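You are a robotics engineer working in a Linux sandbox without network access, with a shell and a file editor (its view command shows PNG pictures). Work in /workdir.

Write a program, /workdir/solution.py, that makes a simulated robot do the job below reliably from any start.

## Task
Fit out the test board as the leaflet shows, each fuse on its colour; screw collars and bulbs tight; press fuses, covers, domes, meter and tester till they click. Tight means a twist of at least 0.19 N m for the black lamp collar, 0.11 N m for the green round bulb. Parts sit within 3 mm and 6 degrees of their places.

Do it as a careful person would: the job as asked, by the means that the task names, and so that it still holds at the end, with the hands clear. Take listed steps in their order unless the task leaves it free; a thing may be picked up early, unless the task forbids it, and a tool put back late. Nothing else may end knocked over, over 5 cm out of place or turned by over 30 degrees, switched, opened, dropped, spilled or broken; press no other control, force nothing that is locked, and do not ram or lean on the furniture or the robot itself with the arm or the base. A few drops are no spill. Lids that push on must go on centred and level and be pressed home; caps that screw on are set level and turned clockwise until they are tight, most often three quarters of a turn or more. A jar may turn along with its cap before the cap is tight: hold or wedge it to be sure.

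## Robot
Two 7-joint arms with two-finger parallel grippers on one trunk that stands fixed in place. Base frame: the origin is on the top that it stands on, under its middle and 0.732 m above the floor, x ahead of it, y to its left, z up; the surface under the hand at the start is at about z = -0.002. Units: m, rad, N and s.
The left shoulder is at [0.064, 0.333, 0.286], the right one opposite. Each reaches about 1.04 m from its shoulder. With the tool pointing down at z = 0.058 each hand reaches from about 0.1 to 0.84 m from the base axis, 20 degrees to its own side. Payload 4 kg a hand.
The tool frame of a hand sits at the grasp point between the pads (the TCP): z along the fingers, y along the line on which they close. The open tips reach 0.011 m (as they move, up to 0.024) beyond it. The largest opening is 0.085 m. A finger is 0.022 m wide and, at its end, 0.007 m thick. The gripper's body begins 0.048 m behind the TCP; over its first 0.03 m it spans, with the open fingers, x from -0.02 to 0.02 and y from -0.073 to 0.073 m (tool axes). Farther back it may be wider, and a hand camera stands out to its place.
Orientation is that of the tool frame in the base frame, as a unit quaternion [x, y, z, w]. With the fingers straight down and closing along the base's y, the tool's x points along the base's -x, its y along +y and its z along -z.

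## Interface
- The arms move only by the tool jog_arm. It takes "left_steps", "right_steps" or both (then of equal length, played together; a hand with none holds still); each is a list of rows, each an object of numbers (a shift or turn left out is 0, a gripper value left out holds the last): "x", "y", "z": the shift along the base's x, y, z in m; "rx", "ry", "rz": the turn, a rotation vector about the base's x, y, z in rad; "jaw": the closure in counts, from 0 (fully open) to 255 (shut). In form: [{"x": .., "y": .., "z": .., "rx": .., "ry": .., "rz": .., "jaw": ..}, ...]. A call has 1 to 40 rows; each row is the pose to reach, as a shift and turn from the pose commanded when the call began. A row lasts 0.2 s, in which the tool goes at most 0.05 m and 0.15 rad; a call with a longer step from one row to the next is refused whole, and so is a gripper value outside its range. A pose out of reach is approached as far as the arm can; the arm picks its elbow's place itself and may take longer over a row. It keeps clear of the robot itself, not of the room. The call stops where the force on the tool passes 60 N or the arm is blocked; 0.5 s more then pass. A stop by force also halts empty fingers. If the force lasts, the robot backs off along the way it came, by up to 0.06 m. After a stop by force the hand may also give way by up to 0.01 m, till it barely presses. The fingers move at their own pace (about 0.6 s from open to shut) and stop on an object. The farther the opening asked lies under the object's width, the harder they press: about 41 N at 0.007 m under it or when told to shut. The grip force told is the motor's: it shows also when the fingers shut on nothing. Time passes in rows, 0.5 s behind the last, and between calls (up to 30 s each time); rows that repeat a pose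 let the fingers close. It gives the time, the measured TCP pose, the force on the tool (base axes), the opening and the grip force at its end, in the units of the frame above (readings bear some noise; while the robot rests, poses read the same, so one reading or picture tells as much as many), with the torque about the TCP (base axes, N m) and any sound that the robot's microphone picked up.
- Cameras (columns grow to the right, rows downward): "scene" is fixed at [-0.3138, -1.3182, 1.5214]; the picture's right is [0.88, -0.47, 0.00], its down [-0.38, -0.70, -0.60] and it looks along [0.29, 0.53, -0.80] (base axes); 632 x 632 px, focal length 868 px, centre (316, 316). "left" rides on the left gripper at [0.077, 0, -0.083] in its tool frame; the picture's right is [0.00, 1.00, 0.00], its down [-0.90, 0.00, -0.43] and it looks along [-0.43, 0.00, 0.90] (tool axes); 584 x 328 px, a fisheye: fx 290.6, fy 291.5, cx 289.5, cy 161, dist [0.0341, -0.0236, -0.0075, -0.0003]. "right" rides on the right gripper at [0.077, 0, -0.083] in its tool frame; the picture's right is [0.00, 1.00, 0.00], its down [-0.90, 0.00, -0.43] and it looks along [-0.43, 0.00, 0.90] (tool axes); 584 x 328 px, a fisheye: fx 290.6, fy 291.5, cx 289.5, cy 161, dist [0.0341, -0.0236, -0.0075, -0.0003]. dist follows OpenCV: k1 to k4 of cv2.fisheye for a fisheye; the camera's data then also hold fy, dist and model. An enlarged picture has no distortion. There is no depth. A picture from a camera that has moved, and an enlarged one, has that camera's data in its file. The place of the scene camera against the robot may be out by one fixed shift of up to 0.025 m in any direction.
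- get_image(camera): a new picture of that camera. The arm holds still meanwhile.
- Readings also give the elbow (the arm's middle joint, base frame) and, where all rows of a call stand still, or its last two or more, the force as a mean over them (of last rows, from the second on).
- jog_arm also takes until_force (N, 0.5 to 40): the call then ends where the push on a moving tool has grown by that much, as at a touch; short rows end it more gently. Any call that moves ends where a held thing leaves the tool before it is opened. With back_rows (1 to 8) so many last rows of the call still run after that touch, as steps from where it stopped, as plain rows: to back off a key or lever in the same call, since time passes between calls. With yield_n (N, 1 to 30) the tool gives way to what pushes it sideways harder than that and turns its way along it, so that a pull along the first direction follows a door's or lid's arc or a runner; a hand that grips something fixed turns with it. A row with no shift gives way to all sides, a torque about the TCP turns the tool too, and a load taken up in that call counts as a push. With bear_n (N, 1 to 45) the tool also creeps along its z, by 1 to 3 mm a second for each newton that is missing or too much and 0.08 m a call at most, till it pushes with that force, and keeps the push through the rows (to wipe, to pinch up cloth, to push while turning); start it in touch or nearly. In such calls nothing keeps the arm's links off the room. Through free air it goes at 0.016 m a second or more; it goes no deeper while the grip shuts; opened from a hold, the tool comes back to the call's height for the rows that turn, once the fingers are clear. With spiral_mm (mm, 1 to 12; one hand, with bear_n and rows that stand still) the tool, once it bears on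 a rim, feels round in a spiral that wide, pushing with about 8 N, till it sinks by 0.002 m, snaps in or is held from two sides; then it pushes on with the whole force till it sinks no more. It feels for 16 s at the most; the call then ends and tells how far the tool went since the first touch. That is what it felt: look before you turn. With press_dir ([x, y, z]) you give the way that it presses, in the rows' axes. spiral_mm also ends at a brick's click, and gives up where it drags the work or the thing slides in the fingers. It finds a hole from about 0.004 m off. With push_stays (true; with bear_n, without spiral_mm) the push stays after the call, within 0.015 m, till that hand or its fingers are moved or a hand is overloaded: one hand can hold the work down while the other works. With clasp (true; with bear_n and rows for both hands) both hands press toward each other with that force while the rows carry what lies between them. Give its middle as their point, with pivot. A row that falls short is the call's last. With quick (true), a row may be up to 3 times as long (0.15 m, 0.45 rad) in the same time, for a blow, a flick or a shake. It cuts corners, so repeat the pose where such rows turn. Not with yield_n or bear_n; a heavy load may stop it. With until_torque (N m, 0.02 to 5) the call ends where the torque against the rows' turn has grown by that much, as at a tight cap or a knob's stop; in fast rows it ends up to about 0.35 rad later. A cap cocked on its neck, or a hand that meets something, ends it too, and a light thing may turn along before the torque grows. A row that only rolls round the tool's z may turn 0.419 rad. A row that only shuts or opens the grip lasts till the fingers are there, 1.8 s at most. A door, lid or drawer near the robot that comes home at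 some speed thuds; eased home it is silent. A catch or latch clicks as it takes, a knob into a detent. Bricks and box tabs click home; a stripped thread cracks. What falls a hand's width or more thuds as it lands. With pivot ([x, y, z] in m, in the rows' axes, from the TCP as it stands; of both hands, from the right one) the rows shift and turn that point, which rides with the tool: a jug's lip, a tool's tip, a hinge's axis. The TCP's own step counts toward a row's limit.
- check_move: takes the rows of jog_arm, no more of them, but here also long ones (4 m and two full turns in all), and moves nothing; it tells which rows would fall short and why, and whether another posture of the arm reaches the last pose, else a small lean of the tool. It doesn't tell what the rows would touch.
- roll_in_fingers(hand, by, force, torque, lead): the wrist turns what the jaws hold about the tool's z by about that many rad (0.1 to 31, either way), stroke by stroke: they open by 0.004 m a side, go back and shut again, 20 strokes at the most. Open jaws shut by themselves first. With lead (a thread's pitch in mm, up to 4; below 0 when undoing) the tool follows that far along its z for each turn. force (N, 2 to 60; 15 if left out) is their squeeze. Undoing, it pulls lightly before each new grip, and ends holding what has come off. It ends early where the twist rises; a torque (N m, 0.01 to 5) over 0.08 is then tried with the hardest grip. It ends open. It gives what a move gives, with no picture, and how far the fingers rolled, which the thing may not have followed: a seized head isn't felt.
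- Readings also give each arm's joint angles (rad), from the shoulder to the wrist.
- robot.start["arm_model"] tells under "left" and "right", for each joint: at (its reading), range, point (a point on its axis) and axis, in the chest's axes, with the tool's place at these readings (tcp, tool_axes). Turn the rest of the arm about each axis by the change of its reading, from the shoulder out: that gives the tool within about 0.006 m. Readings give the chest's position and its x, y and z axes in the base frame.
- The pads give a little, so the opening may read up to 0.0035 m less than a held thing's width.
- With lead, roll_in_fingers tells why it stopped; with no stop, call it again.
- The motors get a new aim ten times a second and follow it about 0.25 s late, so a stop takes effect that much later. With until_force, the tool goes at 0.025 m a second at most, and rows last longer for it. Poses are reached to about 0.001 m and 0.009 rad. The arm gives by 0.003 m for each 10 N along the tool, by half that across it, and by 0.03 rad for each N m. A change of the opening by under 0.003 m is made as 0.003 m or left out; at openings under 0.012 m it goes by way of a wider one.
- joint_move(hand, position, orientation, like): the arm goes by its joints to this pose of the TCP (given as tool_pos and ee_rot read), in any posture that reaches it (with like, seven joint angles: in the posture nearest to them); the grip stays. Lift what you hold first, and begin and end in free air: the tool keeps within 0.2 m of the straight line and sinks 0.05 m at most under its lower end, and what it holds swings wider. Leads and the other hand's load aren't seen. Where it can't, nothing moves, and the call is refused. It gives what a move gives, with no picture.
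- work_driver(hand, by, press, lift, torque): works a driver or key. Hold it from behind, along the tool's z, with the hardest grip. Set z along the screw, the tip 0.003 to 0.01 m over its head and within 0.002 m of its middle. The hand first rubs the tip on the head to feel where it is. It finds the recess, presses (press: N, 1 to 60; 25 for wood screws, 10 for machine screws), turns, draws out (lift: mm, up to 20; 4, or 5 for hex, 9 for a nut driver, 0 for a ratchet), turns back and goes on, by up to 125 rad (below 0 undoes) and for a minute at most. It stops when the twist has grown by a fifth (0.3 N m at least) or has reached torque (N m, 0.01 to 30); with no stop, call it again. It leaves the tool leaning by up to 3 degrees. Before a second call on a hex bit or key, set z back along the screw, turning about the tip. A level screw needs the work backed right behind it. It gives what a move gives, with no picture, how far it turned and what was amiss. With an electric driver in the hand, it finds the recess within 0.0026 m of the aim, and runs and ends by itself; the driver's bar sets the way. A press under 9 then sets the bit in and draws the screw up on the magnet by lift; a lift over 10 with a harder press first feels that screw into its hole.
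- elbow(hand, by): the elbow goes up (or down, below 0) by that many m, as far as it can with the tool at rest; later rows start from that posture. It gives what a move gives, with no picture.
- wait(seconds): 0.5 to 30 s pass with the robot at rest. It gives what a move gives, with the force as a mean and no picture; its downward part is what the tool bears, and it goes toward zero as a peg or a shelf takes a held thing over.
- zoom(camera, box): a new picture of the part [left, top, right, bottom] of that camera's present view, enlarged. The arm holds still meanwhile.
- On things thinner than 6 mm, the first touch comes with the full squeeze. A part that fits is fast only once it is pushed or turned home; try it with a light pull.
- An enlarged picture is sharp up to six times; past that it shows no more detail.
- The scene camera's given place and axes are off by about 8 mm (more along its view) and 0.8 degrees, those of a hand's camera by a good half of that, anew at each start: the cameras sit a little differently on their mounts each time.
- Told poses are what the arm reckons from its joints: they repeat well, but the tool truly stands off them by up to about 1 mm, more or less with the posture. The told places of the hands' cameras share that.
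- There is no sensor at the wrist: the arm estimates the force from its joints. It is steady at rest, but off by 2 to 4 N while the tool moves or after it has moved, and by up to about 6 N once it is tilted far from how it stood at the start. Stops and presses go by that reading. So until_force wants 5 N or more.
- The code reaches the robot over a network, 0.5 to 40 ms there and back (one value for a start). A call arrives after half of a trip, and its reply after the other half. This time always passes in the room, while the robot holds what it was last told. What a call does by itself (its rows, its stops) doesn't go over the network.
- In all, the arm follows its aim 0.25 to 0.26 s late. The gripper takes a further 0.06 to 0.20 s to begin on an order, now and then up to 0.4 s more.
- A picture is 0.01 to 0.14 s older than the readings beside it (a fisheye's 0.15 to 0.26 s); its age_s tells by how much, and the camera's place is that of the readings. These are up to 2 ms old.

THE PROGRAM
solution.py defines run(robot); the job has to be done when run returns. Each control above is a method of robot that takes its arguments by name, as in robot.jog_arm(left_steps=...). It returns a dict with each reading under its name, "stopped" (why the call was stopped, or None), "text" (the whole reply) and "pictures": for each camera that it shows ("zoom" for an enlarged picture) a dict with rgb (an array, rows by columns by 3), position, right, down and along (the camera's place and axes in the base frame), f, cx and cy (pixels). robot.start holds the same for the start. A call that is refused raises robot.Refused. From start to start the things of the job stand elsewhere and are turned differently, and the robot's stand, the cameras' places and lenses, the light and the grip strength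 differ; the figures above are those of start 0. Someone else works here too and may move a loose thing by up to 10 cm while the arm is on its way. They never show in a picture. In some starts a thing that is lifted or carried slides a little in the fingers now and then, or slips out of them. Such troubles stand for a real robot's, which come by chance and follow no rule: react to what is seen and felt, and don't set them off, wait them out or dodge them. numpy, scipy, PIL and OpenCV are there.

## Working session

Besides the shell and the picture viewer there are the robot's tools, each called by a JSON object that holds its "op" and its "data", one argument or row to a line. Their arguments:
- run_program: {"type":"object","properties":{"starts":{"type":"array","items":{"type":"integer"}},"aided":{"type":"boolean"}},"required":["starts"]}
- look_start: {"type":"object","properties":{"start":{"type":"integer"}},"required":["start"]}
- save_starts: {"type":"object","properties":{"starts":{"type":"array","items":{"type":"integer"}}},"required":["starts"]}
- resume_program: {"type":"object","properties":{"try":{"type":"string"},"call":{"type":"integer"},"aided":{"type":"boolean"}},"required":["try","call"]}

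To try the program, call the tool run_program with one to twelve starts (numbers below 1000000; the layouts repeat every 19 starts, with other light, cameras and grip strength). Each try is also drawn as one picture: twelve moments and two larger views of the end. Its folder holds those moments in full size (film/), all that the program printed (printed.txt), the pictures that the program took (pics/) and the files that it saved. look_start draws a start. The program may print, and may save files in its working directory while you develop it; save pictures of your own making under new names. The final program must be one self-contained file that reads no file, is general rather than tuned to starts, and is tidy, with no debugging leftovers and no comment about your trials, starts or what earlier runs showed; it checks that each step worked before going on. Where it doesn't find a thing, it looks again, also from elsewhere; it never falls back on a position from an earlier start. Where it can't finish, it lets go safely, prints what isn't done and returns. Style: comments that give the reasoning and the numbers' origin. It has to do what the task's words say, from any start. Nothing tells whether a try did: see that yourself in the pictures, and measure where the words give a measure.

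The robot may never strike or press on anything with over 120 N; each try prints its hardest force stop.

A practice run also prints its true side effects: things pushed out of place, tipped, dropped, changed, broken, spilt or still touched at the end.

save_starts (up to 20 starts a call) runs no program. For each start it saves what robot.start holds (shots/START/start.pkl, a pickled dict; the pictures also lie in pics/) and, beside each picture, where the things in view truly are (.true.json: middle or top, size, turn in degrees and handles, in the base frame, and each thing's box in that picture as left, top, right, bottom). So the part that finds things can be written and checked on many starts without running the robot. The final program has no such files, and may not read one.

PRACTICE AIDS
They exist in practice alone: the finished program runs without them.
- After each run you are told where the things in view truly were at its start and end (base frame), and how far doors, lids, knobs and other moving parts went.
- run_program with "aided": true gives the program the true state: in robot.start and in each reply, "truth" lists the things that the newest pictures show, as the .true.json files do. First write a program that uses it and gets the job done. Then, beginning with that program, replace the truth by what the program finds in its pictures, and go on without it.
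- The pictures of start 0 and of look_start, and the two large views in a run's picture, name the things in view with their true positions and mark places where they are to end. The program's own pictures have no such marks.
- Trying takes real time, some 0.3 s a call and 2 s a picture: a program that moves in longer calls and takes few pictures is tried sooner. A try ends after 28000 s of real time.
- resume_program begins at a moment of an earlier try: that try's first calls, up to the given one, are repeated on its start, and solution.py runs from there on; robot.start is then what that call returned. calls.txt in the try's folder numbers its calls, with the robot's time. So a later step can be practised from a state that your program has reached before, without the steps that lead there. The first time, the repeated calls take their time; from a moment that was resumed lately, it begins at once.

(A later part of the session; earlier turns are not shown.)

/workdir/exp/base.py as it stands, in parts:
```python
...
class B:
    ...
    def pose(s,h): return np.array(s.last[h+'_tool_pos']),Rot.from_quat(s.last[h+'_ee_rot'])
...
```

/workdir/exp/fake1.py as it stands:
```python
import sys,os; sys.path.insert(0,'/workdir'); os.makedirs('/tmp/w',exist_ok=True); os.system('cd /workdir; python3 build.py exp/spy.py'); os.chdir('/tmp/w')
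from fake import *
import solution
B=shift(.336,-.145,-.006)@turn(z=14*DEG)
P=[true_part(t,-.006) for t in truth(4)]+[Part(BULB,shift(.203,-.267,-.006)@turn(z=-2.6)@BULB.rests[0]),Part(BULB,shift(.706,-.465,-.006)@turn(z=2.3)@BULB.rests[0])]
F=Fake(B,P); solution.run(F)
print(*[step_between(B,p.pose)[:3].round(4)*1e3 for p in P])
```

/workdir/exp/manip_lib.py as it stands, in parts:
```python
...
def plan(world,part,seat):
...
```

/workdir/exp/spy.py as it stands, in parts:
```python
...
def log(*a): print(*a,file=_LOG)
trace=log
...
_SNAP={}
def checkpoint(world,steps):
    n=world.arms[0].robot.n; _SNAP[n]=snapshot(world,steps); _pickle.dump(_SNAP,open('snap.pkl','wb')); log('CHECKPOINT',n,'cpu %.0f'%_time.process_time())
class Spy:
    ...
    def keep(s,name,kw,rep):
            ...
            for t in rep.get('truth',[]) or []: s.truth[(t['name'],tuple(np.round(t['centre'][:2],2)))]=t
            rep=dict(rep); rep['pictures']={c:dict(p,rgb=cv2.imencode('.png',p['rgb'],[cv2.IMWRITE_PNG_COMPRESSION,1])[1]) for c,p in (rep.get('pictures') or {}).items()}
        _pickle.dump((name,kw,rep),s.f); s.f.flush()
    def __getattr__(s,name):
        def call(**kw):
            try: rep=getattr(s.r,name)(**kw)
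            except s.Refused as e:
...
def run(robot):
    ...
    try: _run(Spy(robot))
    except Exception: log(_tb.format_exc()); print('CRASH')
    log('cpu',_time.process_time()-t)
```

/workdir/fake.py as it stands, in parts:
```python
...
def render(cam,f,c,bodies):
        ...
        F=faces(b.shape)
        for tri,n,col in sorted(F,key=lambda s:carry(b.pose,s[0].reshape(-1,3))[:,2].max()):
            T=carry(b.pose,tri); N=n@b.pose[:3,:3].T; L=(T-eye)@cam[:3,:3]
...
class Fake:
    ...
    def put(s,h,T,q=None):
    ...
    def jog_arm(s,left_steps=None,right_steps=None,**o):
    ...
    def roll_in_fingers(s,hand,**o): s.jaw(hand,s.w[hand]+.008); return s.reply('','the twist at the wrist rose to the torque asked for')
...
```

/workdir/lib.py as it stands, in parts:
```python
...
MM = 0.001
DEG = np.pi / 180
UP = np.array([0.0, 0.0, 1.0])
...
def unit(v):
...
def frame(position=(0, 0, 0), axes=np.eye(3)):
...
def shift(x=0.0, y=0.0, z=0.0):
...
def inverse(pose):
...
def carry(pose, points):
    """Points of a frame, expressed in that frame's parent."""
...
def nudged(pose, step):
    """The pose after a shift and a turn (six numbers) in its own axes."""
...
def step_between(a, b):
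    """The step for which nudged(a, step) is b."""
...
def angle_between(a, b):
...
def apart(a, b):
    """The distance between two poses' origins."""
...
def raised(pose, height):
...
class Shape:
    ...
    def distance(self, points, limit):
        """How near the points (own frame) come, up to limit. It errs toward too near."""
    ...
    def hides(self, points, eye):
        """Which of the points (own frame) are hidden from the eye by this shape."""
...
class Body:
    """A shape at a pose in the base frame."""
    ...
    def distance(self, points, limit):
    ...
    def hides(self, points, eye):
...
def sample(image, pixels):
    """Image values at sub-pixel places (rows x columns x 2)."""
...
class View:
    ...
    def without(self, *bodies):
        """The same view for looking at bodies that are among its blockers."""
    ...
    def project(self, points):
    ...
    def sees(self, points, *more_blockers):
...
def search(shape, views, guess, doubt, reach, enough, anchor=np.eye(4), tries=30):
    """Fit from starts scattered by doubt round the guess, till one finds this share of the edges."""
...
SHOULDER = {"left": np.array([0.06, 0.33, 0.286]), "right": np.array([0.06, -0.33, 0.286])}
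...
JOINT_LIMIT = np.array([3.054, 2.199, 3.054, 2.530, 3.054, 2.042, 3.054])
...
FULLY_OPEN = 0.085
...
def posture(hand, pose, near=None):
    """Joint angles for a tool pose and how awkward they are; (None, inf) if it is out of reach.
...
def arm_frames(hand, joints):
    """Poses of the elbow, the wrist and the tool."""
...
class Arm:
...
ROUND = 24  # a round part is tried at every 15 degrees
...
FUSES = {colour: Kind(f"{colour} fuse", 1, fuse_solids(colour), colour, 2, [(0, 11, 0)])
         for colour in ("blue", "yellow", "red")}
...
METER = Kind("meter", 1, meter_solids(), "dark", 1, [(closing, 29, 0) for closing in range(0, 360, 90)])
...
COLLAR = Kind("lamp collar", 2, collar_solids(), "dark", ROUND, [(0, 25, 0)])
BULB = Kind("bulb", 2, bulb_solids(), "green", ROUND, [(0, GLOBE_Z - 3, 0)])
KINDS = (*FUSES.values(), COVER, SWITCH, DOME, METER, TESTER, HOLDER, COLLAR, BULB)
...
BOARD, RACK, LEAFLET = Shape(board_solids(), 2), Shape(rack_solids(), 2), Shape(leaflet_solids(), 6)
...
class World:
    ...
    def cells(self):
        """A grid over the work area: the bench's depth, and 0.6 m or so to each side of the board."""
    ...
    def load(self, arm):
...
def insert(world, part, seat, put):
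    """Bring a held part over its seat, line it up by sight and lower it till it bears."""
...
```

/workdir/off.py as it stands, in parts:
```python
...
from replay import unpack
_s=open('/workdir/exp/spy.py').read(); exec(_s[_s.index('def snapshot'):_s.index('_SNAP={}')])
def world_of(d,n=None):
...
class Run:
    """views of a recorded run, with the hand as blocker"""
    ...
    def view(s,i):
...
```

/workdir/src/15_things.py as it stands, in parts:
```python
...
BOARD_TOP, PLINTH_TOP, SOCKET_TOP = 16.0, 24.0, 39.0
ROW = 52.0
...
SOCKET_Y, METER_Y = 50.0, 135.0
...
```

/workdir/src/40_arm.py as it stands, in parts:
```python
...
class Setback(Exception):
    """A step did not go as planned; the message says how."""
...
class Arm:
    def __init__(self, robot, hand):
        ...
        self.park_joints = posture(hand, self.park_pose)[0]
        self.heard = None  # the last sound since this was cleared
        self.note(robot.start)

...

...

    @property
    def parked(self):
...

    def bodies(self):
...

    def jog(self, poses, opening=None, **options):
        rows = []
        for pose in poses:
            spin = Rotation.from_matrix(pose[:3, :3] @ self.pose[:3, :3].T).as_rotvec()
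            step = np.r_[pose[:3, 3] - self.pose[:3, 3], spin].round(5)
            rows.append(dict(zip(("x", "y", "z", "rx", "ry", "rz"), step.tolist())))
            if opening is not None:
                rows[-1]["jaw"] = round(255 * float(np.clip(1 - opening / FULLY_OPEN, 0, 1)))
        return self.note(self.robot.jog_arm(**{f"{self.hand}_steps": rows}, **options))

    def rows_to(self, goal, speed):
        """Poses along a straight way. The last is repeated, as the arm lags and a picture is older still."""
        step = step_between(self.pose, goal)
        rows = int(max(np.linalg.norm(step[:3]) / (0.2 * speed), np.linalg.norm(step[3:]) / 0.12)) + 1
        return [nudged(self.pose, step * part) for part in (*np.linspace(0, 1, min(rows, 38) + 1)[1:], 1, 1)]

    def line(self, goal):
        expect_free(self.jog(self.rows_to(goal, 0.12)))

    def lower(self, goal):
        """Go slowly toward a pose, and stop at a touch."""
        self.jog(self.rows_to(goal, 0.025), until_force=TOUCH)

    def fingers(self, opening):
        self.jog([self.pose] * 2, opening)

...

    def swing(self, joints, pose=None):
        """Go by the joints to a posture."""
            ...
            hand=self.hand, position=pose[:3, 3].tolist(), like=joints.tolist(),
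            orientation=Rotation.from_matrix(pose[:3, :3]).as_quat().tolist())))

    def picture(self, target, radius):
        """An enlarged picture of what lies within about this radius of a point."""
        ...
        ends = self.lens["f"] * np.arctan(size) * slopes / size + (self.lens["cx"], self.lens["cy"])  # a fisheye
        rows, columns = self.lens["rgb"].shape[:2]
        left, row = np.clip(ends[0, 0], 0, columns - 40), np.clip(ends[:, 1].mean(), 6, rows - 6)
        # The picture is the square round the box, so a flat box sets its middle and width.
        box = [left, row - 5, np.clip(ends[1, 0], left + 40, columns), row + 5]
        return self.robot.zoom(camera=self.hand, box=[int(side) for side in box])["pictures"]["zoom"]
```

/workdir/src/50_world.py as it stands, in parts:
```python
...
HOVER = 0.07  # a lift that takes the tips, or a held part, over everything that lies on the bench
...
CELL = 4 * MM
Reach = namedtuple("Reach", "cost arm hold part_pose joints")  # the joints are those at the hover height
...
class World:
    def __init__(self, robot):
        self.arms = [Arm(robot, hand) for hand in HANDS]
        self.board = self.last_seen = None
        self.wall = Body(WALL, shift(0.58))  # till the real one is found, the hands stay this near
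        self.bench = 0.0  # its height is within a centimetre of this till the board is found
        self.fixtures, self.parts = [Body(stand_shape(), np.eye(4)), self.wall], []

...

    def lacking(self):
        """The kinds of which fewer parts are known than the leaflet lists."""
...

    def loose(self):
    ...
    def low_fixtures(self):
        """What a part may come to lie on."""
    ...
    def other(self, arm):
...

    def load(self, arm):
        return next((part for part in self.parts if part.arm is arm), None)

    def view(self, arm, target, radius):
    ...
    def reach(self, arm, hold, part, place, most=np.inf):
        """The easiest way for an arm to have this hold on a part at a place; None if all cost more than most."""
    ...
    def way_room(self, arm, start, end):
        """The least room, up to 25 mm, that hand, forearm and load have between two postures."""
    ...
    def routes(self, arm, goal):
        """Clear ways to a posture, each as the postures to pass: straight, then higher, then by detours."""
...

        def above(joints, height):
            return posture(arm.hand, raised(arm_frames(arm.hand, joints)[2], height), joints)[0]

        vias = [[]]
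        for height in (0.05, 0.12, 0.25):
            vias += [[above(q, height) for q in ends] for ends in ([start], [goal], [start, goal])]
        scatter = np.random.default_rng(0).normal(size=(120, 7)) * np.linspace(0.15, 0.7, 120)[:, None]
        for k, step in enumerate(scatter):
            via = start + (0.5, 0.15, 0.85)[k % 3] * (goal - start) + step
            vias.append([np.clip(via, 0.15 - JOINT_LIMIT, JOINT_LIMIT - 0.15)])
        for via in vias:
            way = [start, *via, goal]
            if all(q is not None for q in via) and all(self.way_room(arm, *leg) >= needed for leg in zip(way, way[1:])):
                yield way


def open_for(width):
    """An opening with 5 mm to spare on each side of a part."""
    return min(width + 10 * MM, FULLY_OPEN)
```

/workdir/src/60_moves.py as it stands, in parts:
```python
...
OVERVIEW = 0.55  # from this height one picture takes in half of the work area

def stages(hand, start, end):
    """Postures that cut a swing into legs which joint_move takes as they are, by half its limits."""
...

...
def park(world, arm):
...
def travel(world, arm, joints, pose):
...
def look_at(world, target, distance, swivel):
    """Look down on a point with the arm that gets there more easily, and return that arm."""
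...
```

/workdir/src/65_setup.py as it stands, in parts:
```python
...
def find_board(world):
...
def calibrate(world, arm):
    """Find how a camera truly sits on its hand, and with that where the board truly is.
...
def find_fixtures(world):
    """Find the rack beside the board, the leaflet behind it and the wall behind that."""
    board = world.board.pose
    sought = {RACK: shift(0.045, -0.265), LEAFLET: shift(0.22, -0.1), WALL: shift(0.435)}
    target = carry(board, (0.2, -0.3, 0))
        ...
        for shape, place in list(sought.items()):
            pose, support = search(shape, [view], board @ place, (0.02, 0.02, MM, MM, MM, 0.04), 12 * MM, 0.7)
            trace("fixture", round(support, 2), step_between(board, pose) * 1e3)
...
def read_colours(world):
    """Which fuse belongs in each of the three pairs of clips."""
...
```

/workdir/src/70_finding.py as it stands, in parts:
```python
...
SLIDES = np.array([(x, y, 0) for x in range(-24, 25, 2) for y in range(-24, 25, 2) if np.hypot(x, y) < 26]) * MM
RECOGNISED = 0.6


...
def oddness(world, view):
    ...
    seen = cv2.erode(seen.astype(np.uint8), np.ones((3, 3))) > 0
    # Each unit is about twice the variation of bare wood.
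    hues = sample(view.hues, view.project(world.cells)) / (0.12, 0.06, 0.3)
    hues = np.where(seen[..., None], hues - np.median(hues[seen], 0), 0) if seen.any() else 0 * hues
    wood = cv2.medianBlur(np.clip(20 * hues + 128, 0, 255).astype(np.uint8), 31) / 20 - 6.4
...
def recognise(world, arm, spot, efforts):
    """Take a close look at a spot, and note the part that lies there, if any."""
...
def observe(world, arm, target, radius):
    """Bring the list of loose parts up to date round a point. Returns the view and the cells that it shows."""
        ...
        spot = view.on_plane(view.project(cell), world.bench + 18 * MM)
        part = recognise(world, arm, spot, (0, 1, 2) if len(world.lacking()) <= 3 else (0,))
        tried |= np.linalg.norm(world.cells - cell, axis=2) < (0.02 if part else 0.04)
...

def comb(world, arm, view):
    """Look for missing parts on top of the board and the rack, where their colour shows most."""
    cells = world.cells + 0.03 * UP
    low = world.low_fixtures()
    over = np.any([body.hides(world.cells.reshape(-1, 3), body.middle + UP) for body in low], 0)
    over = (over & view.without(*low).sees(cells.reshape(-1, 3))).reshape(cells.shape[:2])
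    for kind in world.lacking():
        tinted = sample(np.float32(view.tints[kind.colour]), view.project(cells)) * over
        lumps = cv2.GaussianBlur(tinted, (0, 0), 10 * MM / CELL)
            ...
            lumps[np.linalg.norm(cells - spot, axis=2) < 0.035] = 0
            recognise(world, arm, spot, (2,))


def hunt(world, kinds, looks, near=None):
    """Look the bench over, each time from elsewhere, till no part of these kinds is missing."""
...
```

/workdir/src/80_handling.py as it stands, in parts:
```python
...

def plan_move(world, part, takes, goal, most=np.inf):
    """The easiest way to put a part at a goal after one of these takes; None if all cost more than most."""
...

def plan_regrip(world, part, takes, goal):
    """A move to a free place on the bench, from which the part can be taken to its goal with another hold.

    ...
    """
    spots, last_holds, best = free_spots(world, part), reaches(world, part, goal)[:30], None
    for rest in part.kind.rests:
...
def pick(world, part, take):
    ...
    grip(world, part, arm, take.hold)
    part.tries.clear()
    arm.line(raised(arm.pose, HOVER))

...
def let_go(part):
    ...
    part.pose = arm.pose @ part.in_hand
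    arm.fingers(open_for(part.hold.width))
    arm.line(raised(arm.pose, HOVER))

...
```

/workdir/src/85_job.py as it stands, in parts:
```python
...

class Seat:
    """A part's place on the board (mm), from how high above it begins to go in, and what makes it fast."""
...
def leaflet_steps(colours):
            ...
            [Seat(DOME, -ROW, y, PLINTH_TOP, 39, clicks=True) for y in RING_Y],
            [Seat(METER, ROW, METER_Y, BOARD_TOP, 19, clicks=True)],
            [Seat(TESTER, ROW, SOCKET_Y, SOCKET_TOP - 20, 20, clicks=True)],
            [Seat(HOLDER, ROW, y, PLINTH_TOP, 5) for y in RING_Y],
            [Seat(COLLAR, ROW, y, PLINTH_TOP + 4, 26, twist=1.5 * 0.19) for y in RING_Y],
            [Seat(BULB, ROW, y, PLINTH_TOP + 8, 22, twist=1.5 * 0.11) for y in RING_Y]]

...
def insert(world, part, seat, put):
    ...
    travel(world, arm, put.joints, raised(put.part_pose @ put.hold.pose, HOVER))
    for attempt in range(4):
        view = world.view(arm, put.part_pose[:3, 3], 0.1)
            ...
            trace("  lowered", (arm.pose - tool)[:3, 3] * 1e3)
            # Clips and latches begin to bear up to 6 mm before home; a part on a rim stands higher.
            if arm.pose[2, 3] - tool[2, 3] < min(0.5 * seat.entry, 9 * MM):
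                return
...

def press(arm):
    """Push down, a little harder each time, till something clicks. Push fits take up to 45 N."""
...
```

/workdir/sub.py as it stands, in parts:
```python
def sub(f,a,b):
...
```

```bash
cd /workdir && cat > exp/t9.py <<'E'
import sys; sys.path.insert(0,'/workdir')
from off import *
import re
S=[]
def add(w,v,TP,tag):
    seen=v.sees(w.cells.reshape(-1,3)).reshape(w.cells.shape[:2]); free=v.sees(w.cells.reshape(-1,3),*TP).reshape(seen.shape)
    H=sample(v.hues,v.project(w.cells)); own=[(p.kind.name,p.hides(w.cells.reshape(-1,3),v.pose[:3,3]).reshape(seen.shape)) for p in TP]
    S.append((tag,H,seen,free,[(n,o) for n,o in own if o.sum() and (o&seen).sum()/o.sum()>.8]))
for s in STARTS[:-1]:
    B,V,TP=load(s); w=World(Fake(B,[])); w.board=Body(BOARD,B); w.bench=B[2,3]
    F=[w.board,Body(RACK,search(RACK,V[:4],B@shift(.045,-.265),[.005,.005,.001,.001,.001,.02],.006,.6)[0]),Body(LEAFLET,search(LEAFLET,V[:4],B@shift(.225,-.104),[.015,.015,.001,.001,.001,.035],.012,.6)[0])]
    for k,v in enumerate(V[:4]): v.blockers+=F; add(w,v,TP,(s,k))
R=Run('017_start4',200); L=open('runs/017_start4/log.txt').read()
for i in [int(x) for x in re.findall(r'joint_move[^\n]*\n  #(\d+) zoom',L) if 25<int(x)<112]+[130,155,176]: add(R.w,R.view(i),R.w.parts,(4,i))
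pickle.dump(S,open('/tmp/odd.pkl','wb'))
E
python3 exp/t9.py; cat > exp/t10.py <<'E'
import sys; sys.path.insert(0,'/workdir')
from dev import *
S=pickle.load(open('/tmp/odd.pkl','rb'))
def dev(H,seen):
    seen=cv2.erode(seen.astype(np.uint8),np.ones((3,3)))>0
    h=H/(.12,.06,.3); h=np.where(seen[...,None],h-np.median(h[seen],0),0)
    return (h-(cv2.medianBlur(np.clip(20*h+128,0,255).astype(np.uint8),31)/20-6.4))*(.12,.06,.3),seen
if __name__=='__main__':
  A=[];P={}
  for tag,H,seen,free,own in S:
    d,s=dev(H,free); s[:,285:]=0; s&=~(cv2.dilate(np.uint8(d[...,0]<-.4),np.ones((35,35)))>0); A.append(d[s]); d,s=dev(H,seen)
    for n,o in own: P.setdefault(n,[]).append(np.median(d[o&s],0))
  A=np.vstack(A)
  for a in np.arange(-1.1,.4,.15): m=(A[:,2]>a)&(A[:,2]<a+.15); print('%.2f'%a,m.sum(),np.percentile(A[m,0],[5,50,95]),np.percentile(A[m,1],[5,50,95]))
  for n in P: print(n,len(P[n]),np.percentile(P[n],[0,50,100],axis=0).T.round(2).tolist())
E
python3 exp/t10.py
```

```text
-1.10 97 [0.01 0.04 0.09] [-0.11 -0.06  0.03]
-0.95 323 [0.01 0.04 0.07] [-0.11 -0.05 -0.02]
-0.80 1356 [0.01 0.03 0.06] [-0.1  -0.05 -0.  ]
-0.65 4655 [0.01 0.03 0.05] [-0.08 -0.04 -0.  ]
-0.50 11311 [0.   0.02 0.04] [-0.06 -0.03  0.01]
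-0.35 28573 [-0.    0.01  0.03] [-0.05 -0.02  0.01]
-0.20 106810 [-0.    0.01  0.02] [-0.03 -0.01  0.02]
-0.05 414300 [-0.01  0.    0.01] [-0.02  0.    0.02]
0.10 50591 [-0.02 -0.    0.  ] [0.   0.02 0.03]
0.25 1014 [-0.12 -0.02 -0.01] [0.02 0.04 0.21]
switch 37 [[-0.11, -0.05, -0.03], [0.12, 0.18, 0.25], [-0.01, 0.19, 0.52]]
red fuse 14 [[0.23, 0.37, 0.54], [0.04, 0.24, 0.27], [-0.48, -0.36, -0.12]]
yellow fuse 16 [[-0.01, 0.05, 0.13], [-0.49, -0.24, -0.15], [-0.32, -0.11, 0.07]]
blue fuse 22 [[-0.26, -0.15, -0.0], [-0.0, 0.42, 0.55], [-0.48, -0.31, 0.07]]
fuse cover 66 [[-0.11, -0.08, -0.03], [0.12, 0.19, 0.28], [0.14, 0.38, 0.61]]
switch dome 36 [[0.06, 0.13, 0.2], [0.03, 0.09, 0.15], [-1.14, -0.93, -0.68]]
meter 21 [[-0.12, -0.09, -0.05], [0.14, 0.22, 0.28], [-0.71, 0.14, 0.54]]
lamp collar 40 [[-0.05, -0.02, 0.01], [0.06, 0.11, 0.17], [-1.6, -1.19, -0.82]]
lamp holder 37 [[-0.09, -0.05, -0.02], [0.08, 0.13, 0.22], [-0.5, -0.23, 0.05]]
tester 17 [[0.34, 0.41, 0.49], [-0.57, -0.41, -0.11], [-0.59, -0.24, -0.02]]
bulb 8 [[-0.85, -0.38, -0.13], [-0.3, -0.08, 0.1], [-0.3, -0.16, -0.12]]
```

```bash
cd /workdir && cat > exp/t11.py <<'E'
import sys; sys.path.insert(0,'/workdir'); sys.path.insert(0,'/workdir/exp')
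from t10 import *
for name,f in dict(old=lambda d:d/(.12,.06,.3),a=lambda d:(d+d[...,2:]*(.045,-.07,0))/(.08,.06,1),b=lambda d:(d+d[...,2:]*(.045,-.07,0))/(.08,.05,1),c=lambda d:(d+d[...,2:]*(.045,-.07,0))/(.1,.075,1)).items():
    T=[];F=[]
    for tag,H,seen,free,own in S:
        d,s=dev(H,seen); m=cv2.GaussianBlur(np.float32(s&(np.linalg.norm(f(d),axis=2)>1)),(0,0),3); T+=[m[o].max() for n,o in own]
        d,s=dev(H,free); m=cv2.GaussianBlur(np.float32(s&(np.linalg.norm(f(d),axis=2)>1)),(0,0),3); m[:,283:]=0; m[cv2.dilate(np.uint8(d[...,0]<-.4),np.ones((35,35)))>0]=0
        while m.max()>.35:
            i,j=np.unravel_index(m.argmax(),m.shape); F.append((round(float(m.max()),2),tag,int(i*4-400),int(j*4-605))); m[max(i-10,0):i+10,max(j-10,0):j+10]=0
    print(name,len(T),np.sort(T)[:6],[sum(x[0]>t for x in F) for t in(.35,.45,.55)])
    if name=='a': print([x for x in F if x[0]>.45])
E
python3 exp/t11.py | cut -c1-1500
```

```text
old 314 [0.   0.74 0.75 0.76 0.76 0.77] [222, 108, 54]
a 314 [0.   0.67 0.67 0.69 0.69 0.7 ] [7, 3, 3]
[(0.81, (96, 0), -132, -309), (0.78, (105, 1), -124, -309), (0.6, (105, 1), -52, -441)]
b 314 [0.   0.69 0.69 0.7  0.7  0.72] [7, 3, 3]
c 314 [0.   0.63 0.66 0.67 0.69 0.69] [5, 3, 2]
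```

```bash
cd /workdir && python3 - <<'E'
import sys; sys.path.insert(0,'/workdir')
from sub import *
f='src/40_arm.py'
between(f,'        self.heard = None  # the last','    @property','''        self.clicked = False  # whether a catch was heard to take since this was cleared
        self.note(robot.start)

    def note(self, reply):
        def reading(name):
            return np.array(reply[f"{self.hand}_{name}"], float)

        self.pose = self.aim = frame(reading("tool_pos"), Rotation.from_quat(reading("ee_rot")).as_matrix())
        self.joints, self.opening = reading("joint angles"), float(reading("grip_width"))
        self.clicked |= any(sound in (reply.get("heard") or "") for sound in ("snap", "click"))
        return reply

    def note_aim(self, aim):
        """Rows count from the commanded pose, off which the tool stands by a random half millimetre."""
        if np.all(np.abs(step_between(aim, self.pose)) < [2.5 * MM] * 3 + [0.02] * 3):
            self.aim = aim

''')
between(f,'    def jog(','    def line(','''    def jog(self, poses, opening=None, **options):
        rows, start = [], self.aim
        for pose in poses:
            spin = Rotation.from_matrix(pose[:3, :3] @ start[:3, :3].T).as_rotvec()
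            step = np.r_[pose[:3, 3] - start[:3, 3], spin].round(5)
            rows.append(dict(zip(("x", "y", "z", "rx", "ry", "rz"), step.tolist())))
            if opening is not None:
                rows[-1]["jaw"] = round(255 * float(np.clip(1 - opening / FULLY_OPEN, 0, 1)))
        reply = self.note(self.robot.jog_arm(**{f"{self.hand}_steps": rows}, **options))
        aim, way = poses[-1], step_between(start, poses[-1])
        if reply["stopped"]:  # then the commanded pose lies on the way, as far along as the tool got
            aim = nudged(start, way * (step_between(start, self.pose)[:3] @ way[:3]) / (way[:3] @ way[:3] + 1e-9))
        if "bear_n" in options:  # then it lies under the tool by what the arm gives, 0.3 mm a newton
            aim = raised(aim, self.pose[2, 3] - aim[2, 3] - 0.3 * MM * options["bear_n"])
        self.note_aim(aim)
        return reply

    def rows_to(self, goal, speed):
        """Poses along a straight way. The last is repeated, as the arm lags and a picture is older still."""
        step = step_between(self.aim, goal)
        rows = int(max(np.linalg.norm(step[:3]) / (0.2 * speed), np.linalg.norm(step[3:]) / 0.12)) + 1
        return [nudged(self.aim, step * part) for part in (*np.linspace(0, 1, min(rows, 38) + 1)[1:], 1, 1)]

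''')
between(f,'    def fingers(','    def swing(','''    def bear_down(self, force):
        self.jog([self.aim] * 10, bear_n=force, press_dir=(0, 0, -1))

    def fingers(self, opening):
        self.jog([self.aim] * 2, opening)

    def roll(self, angle, torque):
        """Turn what stands between the fingers along a 2 mm thread. Tells whether it took this torque."""
        reply = self.robot.roll_in_fingers(hand=self.hand, by=angle, force=20, torque=torque, lead=2 * np.sign(angle))
        return "torque" in (self.note(reply)["stopped"] or "")

''')
sub(f,'lead=2 * np.sign(angle))','lead=2 * angle / abs(angle))')
sub(f,'''as_quat().tolist())))
''','''as_quat().tolist())))
        self.note_aim(pose)
''')
between(f,'''        rows, columns = self.lens["rgb"]''','''        return self.robot.zoom''','''        rows, columns = self.lens["rgb"].shape[:2]
        # The picture is the square round the box, so a flat box sets its middle and width. A box that has to
        # be moved into the frame grows by as much.
        row = np.clip(ends[:, 1].mean(), 6, rows - 6)
        left, right = ends[:, 0] + np.array([-1, 1]) * abs(row - ends[:, 1].mean())
        left = np.clip(left, 0, columns - 40)
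        box = [left, row - 5, np.clip(right, left + 40, columns), row + 5]
''')
sub('src/50_world.py','shift(0.58))','shift(0.52))')
sub('src/50_world.py','''        self.board = self.last_seen = None
''','''        self.board = self.last_seen = None
        self.swivels = itertools.cycle((0, 0, 0, 1.5, -1.5, 0.7, -0.7))  # so that no search repeats an earlier one
''')
sub('src/60_moves.py','''def stages(''','''def draw_in(arm):
    """Bring a hand up and toward its shoulder, as it may start close to the wall or the leaflet."""
    outward = unit((arm.pose[:3, 3] - SHOULDER[arm.hand]) * (1, 1, 0))
    arm.line(frame(SHOULDER[arm.hand] + 0.33 * outward + 0.12 * UP, arm.pose[:3, :3]))


def stages(''')
sub('src/65_setup.py','LEAFLET: shift(0.22, -0.1)','LEAFLET: shift(0.225, -0.1)')
sub('src/65_setup.py','MM, MM, MM, 0.04), 12 * MM, 0.7)','MM, MM, MM, 0.04), 12 * MM, 0.65)')
f='src/70_finding.py'
sub(f,'''    # Each unit is about twice the variation of bare wood.
    hues = sample(view.hues, view.project(world.cells)) / (0.12, 0.06, 0.3)
''','''    # Shade tinges the wood in step with its darkness. With that taken out, bare wood varies by a third of a unit.
    hues = sample(view.hues, view.project(world.cells))
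    hues = (hues + hues[..., 2:] * (0.045, -0.07, 0)) / (0.08, 0.06, 1)
''')
between(f,'def hunt(',None,'''def hunt(world, kinds, looks):
    """Look the bench over, each time from elsewhere, till no part of these kinds is missing."""
    promise = np.ones(world.cells.shape[:2], np.float32)  # how likely a look at each cell is to find something
    if world.last_seen is not None:
        promise += 20 * np.exp(-np.sum((world.cells - world.last_seen)[..., :2] ** 2, 2) / 0.12 ** 2)
    for look in range(looks):
        if not set(kinds) & set(world.lacking()):
            return
        worth = promise * np.where(world.covered(world.fixtures + world.parts), 0.15, 1)
        target = world.cells.reshape(-1, 3)[np.argmax(worth * cv2.GaussianBlur(
            worth, (0, 0), 0.12 / CELL, borderType=cv2.BORDER_CONSTANT))]
        promise[np.linalg.norm(world.cells - target, axis=2) < 0.1] *= 0.5
        trace("hunt", look, carry(inverse(world.board.pose), target) * 1e3, [kind.name for kind in world.lacking()])
        with suppress(Setback):
            arm = look_at(world, target, OVERVIEW, next(world.swivels))
            view, seen = observe(world, arm, target, 0.45)
            if len(world.lacking()) <= FEW and np.linalg.norm(target - world.board.middle) < 0.3:
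                seen |= comb(world, arm, view)
            promise[seen] *= 0.1
''')
between(f,'def comb(','''    for kind in world.lacking():
        tinted''','''def comb(world, arm, view):
    """Look for missing parts on the board and the rack, where their colour shows most. Returns the cells seen."""
    cells, low = world.cells + 0.03 * UP, world.low_fixtures()
    over = world.covered(low) & view.without(*low).sees(cells.reshape(-1, 3)).reshape(cells.shape[:2])
''')
sub(f,'''            recognise(world, arm, spot, (2,))
''','''            recognise(world, arm, spot, (2,))
    return over
''')
sub(f,'<= 3 else','<= FEW else')
sub(f,'RECOGNISED = 0.6\n','''RECOGNISED = 0.6  # the right shape reaches a likeness of 0.7 or more, a wrong one seldom 0.5
FEW = 3  # with no more kinds missing than this, the slow search for fallen parts is worth its time
''')
sub('src/50_world.py','''    def lacking(self):''','''    def covered(self, bodies):
        """Which cells lie under these bodies."""
        under = [body.hides(self.cells.reshape(-1, 3), body.middle + 10 * UP) for body in bodies]
        return np.any(under, 0).reshape(self.cells.shape[:2])

    def lacking(self):''')
sub('src/50_world.py','''    def load(self, arm):
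        return next((part for part in self.parts if part.arm is arm), None)
''','''    def load(self, *arms):
        """The part that one of these arms holds, if any."""
        return next((part for part in self.parts if part.arm in arms), None)
''')
f='src/80_handling.py'
sub(f,'''def plan_move(''','''def as_held(part):
    """The hold that a hand has on a part now, in the form that reaches() gives."""
    return [Reach(0, part.arm, part.hold._replace(pose=inverse(part.in_hand)), part.pose, None)]


def plan_move(''')
sub(f,'''def plan_regrip(world, part, takes, goal):
    """A move to a free place on the bench, from which the part can be taken to its goal with another hold.''','''def plan_regrip(world, part, takes, last_holds):
    """A move to a free place on the bench, where the part can then be taken with one of the last holds.''')
sub(f,'spots, last_holds, best = free_spots(world, part), reaches(world, part, goal)[:30], None','spots, best = free_spots(world, part), None')
sub(f,'''    part.tries.clear()
    arm.line(raised(arm.pose, HOVER))''','''    part.tries.clear()
    arm.line(raised(arm.aim, HOVER))''')
sub(f,'''    arm.fingers(open_for(part.hold.width))
    arm.line(raised(arm.pose, HOVER))''','''    arm.fingers(open_for(part.hold.width))
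    arm.line(raised(arm.aim, HOVER))''')
f='src/85_job.py'
sub(f,'''[Seat(COLLAR, ROW, y, PLINTH_TOP + 4, 26, twist''','''[Seat(COLLAR, ROW, y, PLINTH_TOP, 30, twist''')
sub(f,'''[Seat(BULB, ROW, y, PLINTH_TOP + 8, 22, twist''','''[Seat(BULB, ROW, y, PLINTH_TOP + 4, 26, twist''')
sub(f,'''Seat(METER, ROW, METER_Y, BOARD_TOP, 19''','''Seat(METER, ROW, METER_Y, BOARD_TOP + 1, 19''')
sub(f,'''SOCKET_TOP - 20, 20''','''SOCKET_TOP - 19, 19''')
sub(f,'''            # Clips and latches begin to bear up to 6 mm before home; a part on a rim stands higher.
            if arm.pose[2, 3] - tool[2, 3] < min(0.5 * seat.entry, 9 * MM):''','''            # Clips and threads begin to bear up to 8 mm before home; a part on a rim stands higher.
            if arm.pose[2, 3] - tool[2, 3] < min(0.6 * seat.entry, 11 * MM):''')
sub(f,'for attempt in range(4):','for attempt in range(5):')
between(f,'def press(',None,'''def press(arm, forces):
    """Push down, harder each time, till something clicks."""
    for force in forces:
        if not arm.clicked:
            arm.bear_down(force)
    arm.bear_down(5)  # eases the arm's spring before the next move
    return arm.clicked


def get_over(world, seat):
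    """Bring open fingers straight down round the part that stands on a seat, and return their arm."""
    part, upright = seat.part, seat.kind.holds[0]
    takes = [world.reach(arm, upright, part, part.pose) for arm in world.arms]
    if not any(takes):
        raise Setback(f"no hand gets straight over the {part.kind.name}")
    take = min(filter(None, takes), key=lambda take: take.cost + take.arm.parked)
    arm, part.pose = take.arm, take.part_pose
    travel(world, arm, take.joints, raised(part.pose @ upright.pose, HOVER))
    arm.fingers(open_for(upright.width))
    for height in (0.03, THREAD):
        view = world.view(arm, part.middle, 0.1)
        arm.lower(raised(nearest_alike(part, seat_in_view(world, view, seat)) @ upright.pose, height))
    return arm


def screw(world, seat):
    """Turn the part that stands on a seat clockwise till it is tight. Returns the arm, and whether it is."""
    part, arm = seat.part, seat.part.arm
    if arm and angle_between(arm.pose[:3, 2], -UP) > 2 * DEG:
        let_go(part)
    if not part.arm:
        part.pose = raised(world.board.pose @ seat.pose, THREAD)
        arm = get_over(world, seat)
    part.arm = None
    tight = arm.roll(20, seat.twist)  # a full turn more than the longer thread takes
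    checkpoint(world, [])
    arm.line(raised(arm.aim, HOVER))
    return arm, tight


def sits_well(world, arm, seat):
    """Whether a look from above finds the part within the task's 3 mm and 6 degrees of its place."""
    part = seat.part
    view = world.view(arm, part.middle, 0.1)
    place = nearest_alike(part, seat_in_view(world, view, seat))
    beneath = [other for other in world.parts if apart(other.pose, place) < 0.02]
    part.pose, support = search(part.shape, [view.without(part, *beneath)], place,
                                (0.002, 0.002, 0.003, 0.03, 0.03, 0.05), 4 * MM, 0.7, tries=10)
    off = step_between(place, part.pose)
    trace("  inspect", round(support, 2), off * 1e3)
    turned = off[3:5] if part.kind.turns == ROUND else off[3:]
    return support > 0.5 and np.linalg.norm(off[:3]) < 3 * MM and np.linalg.norm(turned) < 6 * DEG


def choose(world, seats):
    """The next move toward filling one of these seats: the part, the plan, and the seat (None for a regrip)."""
    held, goals = world.load(*world.arms), {seat: world.board.pose @ seat.pose for seat in seats}
    takes = {held: as_held(held)} if held else {
        part: reaches(world, part, part.pose) for part in world.loose() if any(s.kind is part.kind for s in seats)}
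    pairs = [(part, seat) for part in takes for seat in seats if seat.kind is part.kind and takes[part] and all(
        other is part or other.distance(carry(goals[seat], part.shape.spot), MM) >= MM for other in world.loose())]
    best, most = None, np.inf
    for part, seat in pairs:
        # A part is offered to a seat that has refused it only after the others, and with a fresh grip.
        penalty = np.inf if held and seat.refusals[part] else 5 * seat.refusals[part]
        if plan := penalty < most and plan_move(world, part, takes[part], goals[seat], most - penalty):
            best, most = (part, plan, seat), plan.cost + penalty - 0.2
    for part, seat in pairs:
        if not best and (plan := plan_regrip(world, part, takes[part], reaches(world, part, goals[seat])[:30])):
            best = part, plan, None
    if not best:
        raise Setback(f"no {seats[0].kind.name} can be got at")
    return best


def bring(world, seats):
    """Make the next move toward filling one of these seats. Returns the seat if it now has its part."""
    part, (_, take, put), seat = choose(world, seats)
    trace("==", part.kind.name, take.arm.hand, "lean", round(put.hold.lean / DEG), "cost",
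          round(take.cost, 2), round(put.cost, 2), "to", seat and seat.pose[:2, 3] * 1e3)
    world.last_seen = part.middle
    if not part.arm:
        pick(world, part, take)
    if seat is None:
        return lay_down(world, part, put)
    part.arm.clicked = False
    seat.refusals[part] += 1
    insert(world, part, seat, put)
    # Push fits take up to 45 N. Parts that look alike may each suit only one seat, so that much is kept for last.
    untried = any(other.kind is part.kind and not other.refusals[part] for other in seats)
    if seat.clicks and not press(part.arm, (22, 34) if untried else (22, 34, 45)):
        raise Setback(f"the {part.kind.name} did not click")
    seat.part, part.fitted = part, True
    return seat


def finish(world, seat):
    """Make a part fast if it screws, let go of it and check it. One that fails counts as loose again."""
    part, arm, tight = seat.part, seat.part.arm, True
    if seat.twist:
        arm, tight = screw(world, seat)
    elif arm:
        let_go(part)
    seat.done = seat.clicks or sits_well(world, arm or look_at(world, part.middle, 0.25, 0), seat) and tight
    if not seat.done:
        seat.part, part.fitted, part.askew = None, False, True
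        raise Setback(f"the {part.kind.name} does not sit as it should")
    part.pose = nearest_alike(part, world.board.pose @ seat.pose)


def regroup(world):
    """Strike off a part that has left the fingers, and bring up a hand that a setback has left low."""
    for arm in world.arms:
        if part := world.load(arm):
            arm.fingers(0.0)
            if arm.opening < part.hold.width - 6 * MM:
                world.parts.remove(part)
                world.last_seen = arm.pose[:3, 3]
                trace("NOTE lost", part.kind.name, arm.pose[:3, 3] * 1e3)
        if arm.pose[2, 3] < world.bench + 0.13 and world.way_room(arm, arm.joints, arm.joints) < 8 * MM:
            arm.line(raised(arm.aim, HOVER))


def fit_out(world, step):
    """Fill the seats of one of the leaflet's steps."""
    for _ in range(4 + 6 * len(step)):
        seats = [seat for seat in step if not seat.done]
        kinds = {seat.kind for seat in seats}
        try:
            regroup(world)
            if not world.load(*world.arms):
                hunt(world, kinds, 12)
            seat = next((seat for seat in seats if seat.part), None)
            if not seat and not any(part.kind in kinds and not part.fitted for part in world.parts):
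                break
            if seat := seat or bring(world, seats):
                finish(world, seat)
        except (Setback, world.arms[0].robot.Refused) as setback:
            print(f"Trying again: {setback}")
            trace("SETBACK", setback)
        checkpoint(world, [])
        if all(seat.done for seat in step):
            return
    raise Setback(f"a {seats[0].kind.name} could not be found or fitted")


def withdraw(world):
    """Lay down what is still held, and park both hands."""
    for _ in range(3):
        with suppress(Setback, world.arms[0].robot.Refused):
            regroup(world)
            part = world.load(*world.arms)
            if plan := part and plan_regrip(world, part, as_held(part), []):
                lay_down(world, part, plan.put)
            for arm in world.arms:
                park(world, arm)
            return


def run(robot):
    world, steps = World(robot), leaflet_steps(FUSES)
    try:
        for arm in world.arms:
            draw_in(arm)
        find_board(world)
        for arm in world.arms:
            calibrate(world, arm)
        steps = leaflet_steps(read_colours(world))
        find_fixtures(world)
        hunt(world, KINDS, 8)
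        checkpoint(world, steps)
        for step in steps:
            fit_out(world, step)
    except (Setback, robot.Refused) as setback:
        print(f"Giving up: {setback}")
        trace("NOTE giving up", setback)
    withdraw(world)
    undone = [seat.kind.name for step in steps for seat in step if not seat.done]
    print(f"Not done: {', '.join(undone)}" if undone else "The board is fitted out.")
''')
f='exp/spy.py'
sub(f,'''def checkpoint(world,steps):
''','''_STEPS=[]
class Overtime(BaseException): pass
_T0=_time.time()
def checkpoint(world,steps):
    _STEPS[:]=steps=steps or list(_STEPS)
''')
sub(f,'''            try: rep=getattr''','''            if _time.time()-_T0>3600 or s.n>900: raise Overtime
            try: rep=getattr''')
sub(f,"except Exception: log","except (Exception,Overtime): log")
sub(f,"log('cpu',_time.process_time()-t)","log('cpu %.0f real %.0f'%(_time.process_time()-t,_time.time()-_T0))")
sub(f,"cv2.imencode('.png',p['rgb'],[cv2.IMWRITE_PNG_COMPRESSION,1])","cv2.imencode('.jpg',p['rgb'],[cv2.IMWRITE_JPEG_QUALITY,97,cv2.IMWRITE_JPEG_SAMPLING_FACTOR,cv2.IMWRITE_JPEG_SAMPLING_FACTOR_444])")
sub(f,"'cpu %.0f'%_time.process_time())","'cpu %.0f real %.0f'%(_time.process_time(),_time.time()-_T0))")
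E
cat > exp/t12.py <<'E'
import sys; sys.path.insert(0,'/workdir')
from off import *
w,steps=world_of('017_start5',0)
p=[p for p in w.parts if p.kind is FUSES['blue']][0]; print(p.middle)
for a in w.arms: a.pose,a.joints=a.park_pose,a.park_joints
for r in reaches(w,p,p.pose)[:4]:
    a=r.arm; a.opening=open_for(r.hold.width); t=time.time(); way=next(w.routes(a,r.joints),None); print(a.hand,r.hold.lean/DEG,r.cost,r.joints,w.way_room(a,r.joints,r.joints),way and len(way),time.time()-t)
E
python3 exp/t12.py; grep -B8 "no clear" runs/017_start5/log.txt | cut -c1-220; time python3 exp/fake1.py
```

```text
[0.19 0.2  0.01]
right 0.0 0.742613792168831 [ 1.34  0.76  0.    1.46  0.    0.92 -0.42] 0.02377482634457391 2 0.04919624328613281
right -9.0 1.2058819382188846 [ 1.3   0.86 -0.    1.26 -0.06  1.17 -0.35] 0.023519725042177295 2 0.040863752365112305
right 9.0 1.2261034636684445 [ 1.38  0.68 -0.    1.64  0.11  0.68 -0.54] 0.02351524005837448 2 0.04248976707458496
right -18.0 1.673947927944041 [ 1.27  0.98 -0.    1.03 -0.11  1.43 -0.32] 0.023371126866025327 2 0.0393071174621582
  #178 377.7 joint_move r {} [-106.3 -161.8  394.6] F [-1.8, 0.9, -0.5] Tz 0.09 w 85.2 0.1 
  #179 zoom r
  #180 zoom r
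  identify 0 fuse cover 0.15 [ 248.15 -139.24   13.26]
  identify 1 None 0.0 [ 248.15 -139.24   13.26]
  identify 2 None 0.0 [ 248.15 -139.24   13.26]
== blue fuse right lean 0 cost 0.04 0.26 to [-52.  34.]
  #181 380.0 jog_arm r {'rows': 2, 'dz': 0.0} [-106.3 -161.9  394.5] F [-1.8, 1.5, -0.8] Tz 0.06 w 32.0 0.1 
SETBACK no clear way there
Giving up: the rack, the leaflet and the wall were not all found, so moving low is not safe
Not done: blue fuse, yellow fuse, red fuse, fuse cover, fuse cover, fuse cover, switch, switch, switch dome, switch dome, meter, tester, lamp holder, lamp holder, lamp collar, lamp collar, bulb, bulb
[313.6 398.    0. ] [ 114.7 -391.4    0. ] [185.2 184.7   0. ] [  17.4 -359.9    0. ] [174.6 476.9   0.1] [196.1 253.1   0.1] [-37.8 377.4   0.1] [-37.  268.9   0. ] [ 54.8 339.8   0. ] [-239.4  366.8    0. ] [207.6 340.9   0. ] [ -26.9 -496.2    0. ] [ 160.9 -185.4    0. ] [-230.2 -208.8   -1.1] [135.6 -71.9   0. ] [  65.6 -530.6    0. ] [-123.6  -75.5   10.6] [ 298.6 -432.3   10.6]
real	0m8.065s
user	0m8.917s
sys	0m0.144s
```

```bash
cd /workdir && python3 - <<'E'
import sys; sys.path.insert(0,'/workdir')
from sub import *
between('src/50_world.py','''        def above(joints, height):''','''def open_for''','''        def above(joints, height):
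            return posture(arm.hand, raised(arm_frames(arm.hand, joints)[2], height), joints)[0]

        def clear(*way):
            return all(q is not None for q in way) and all(self.way_room(arm, *leg) >= needed for leg in zip(way, way[1:]))

        vias = [[]] + [[above(q, height) for q in ends]
                       for height in (0.05, 0.12, 0.25) for ends in ([start], [goal], [start, goal])]
        yield from ([start, *via, goal] for via in vias if clear(start, *via, goal))
        # Grow ways from both ends in turn, by ever wilder steps, till two of them can be joined.
        chance, these, those = np.random.default_rng(0), [[goal]], [[start]]
        for wildness in np.linspace(0.2, 0.9, 1000):
            these, those = those, these
            way = these[int(len(these) * chance.random() ** 2)]
            via = way[-1] + chance.random() * (those[0][0] - way[-1]) + wildness * chance.normal(size=7)
            via = np.clip(via, 0.15 - JOINT_LIMIT, JOINT_LIMIT - 0.15)
            if via[3] > 0.3 and clear(way[-1], via):  # the elbow stays bent
                these.append([*way, via])
                rest = min(those, key=lambda other: np.linalg.norm(other[-1] - via))
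                if clear(via, rest[-1]):
                    yield (these[-1] + rest[::-1])[::1 if way[0] is start else -1]


''')
sub('fake.py',"key=lambda s:carry(b.pose,s[0].reshape(-1,3))[:,2].max())","key=lambda s:carry(b.pose,s[0].reshape(-1,3))[:,2].max() if len(F)!=14 else s is not F[-1])")
sub('src/85_job.py','''class Seat:''','''THREAD = 4 * MM  # a collar or a bulb sinks by this much while it is screwed home


class Seat:''')
E
cat >> exp/t12.py <<'E'
R=Run('017_start5',181); a=w.arms[1]; a.note(R.C[181][2]); print(a.joints); r=reaches(w,p,p.pose)[0]; t=time.time(); way=next(w.routes(a,r.joints),None); print(np.array(way),time.time()-t)
E
python3 exp/t12.py | tail -n +6; time python3 exp/fake1.py
```

```text
[ 2.22 -0.14 -0.06  1.71 -0.04  1.64 -0.49]
[[ 2.22 -0.14 -0.06  1.71 -0.04  1.64 -0.49]
 [ 2.06 -0.38  0.1   1.83 -0.31  1.89 -0.8 ]
 [ 1.38  0.01  0.2   1.58 -0.08  1.65 -0.73]
 [ 1.34  0.76  0.    1.46  0.    0.92 -0.42]] 0.3746180534362793
The board is fitted out.
[ -52.  -138.    21.6] [ 51.9 -52.1  21.6] [-52.1 -51.8  21.5] [  52.  -138.    21.7] [-52.3 150.   23.8] [-52.3  92.   23.7] [-52.4  34.   23.7] [-52.2  34.   21.8] [-52.1 150.   21.8] [-52.1  92.1  22. ] [-52.  -52.1  22. ] [ -52.  -138.2   22.1] [ 52.  135.2  15. ] [51.8 50.  17.9] [  52.1 -138.1   21.9] [ 52.  -52.   21.8] [  51.9 -138.7   25.8] [ 51.9 -52.3  26. ]
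real	0m56.008s
user	1m2.656s
sys	0m0.258s
```

```bash
cd /workdir
python3 build.py exp/spy.py
```

```text
(no output)
```

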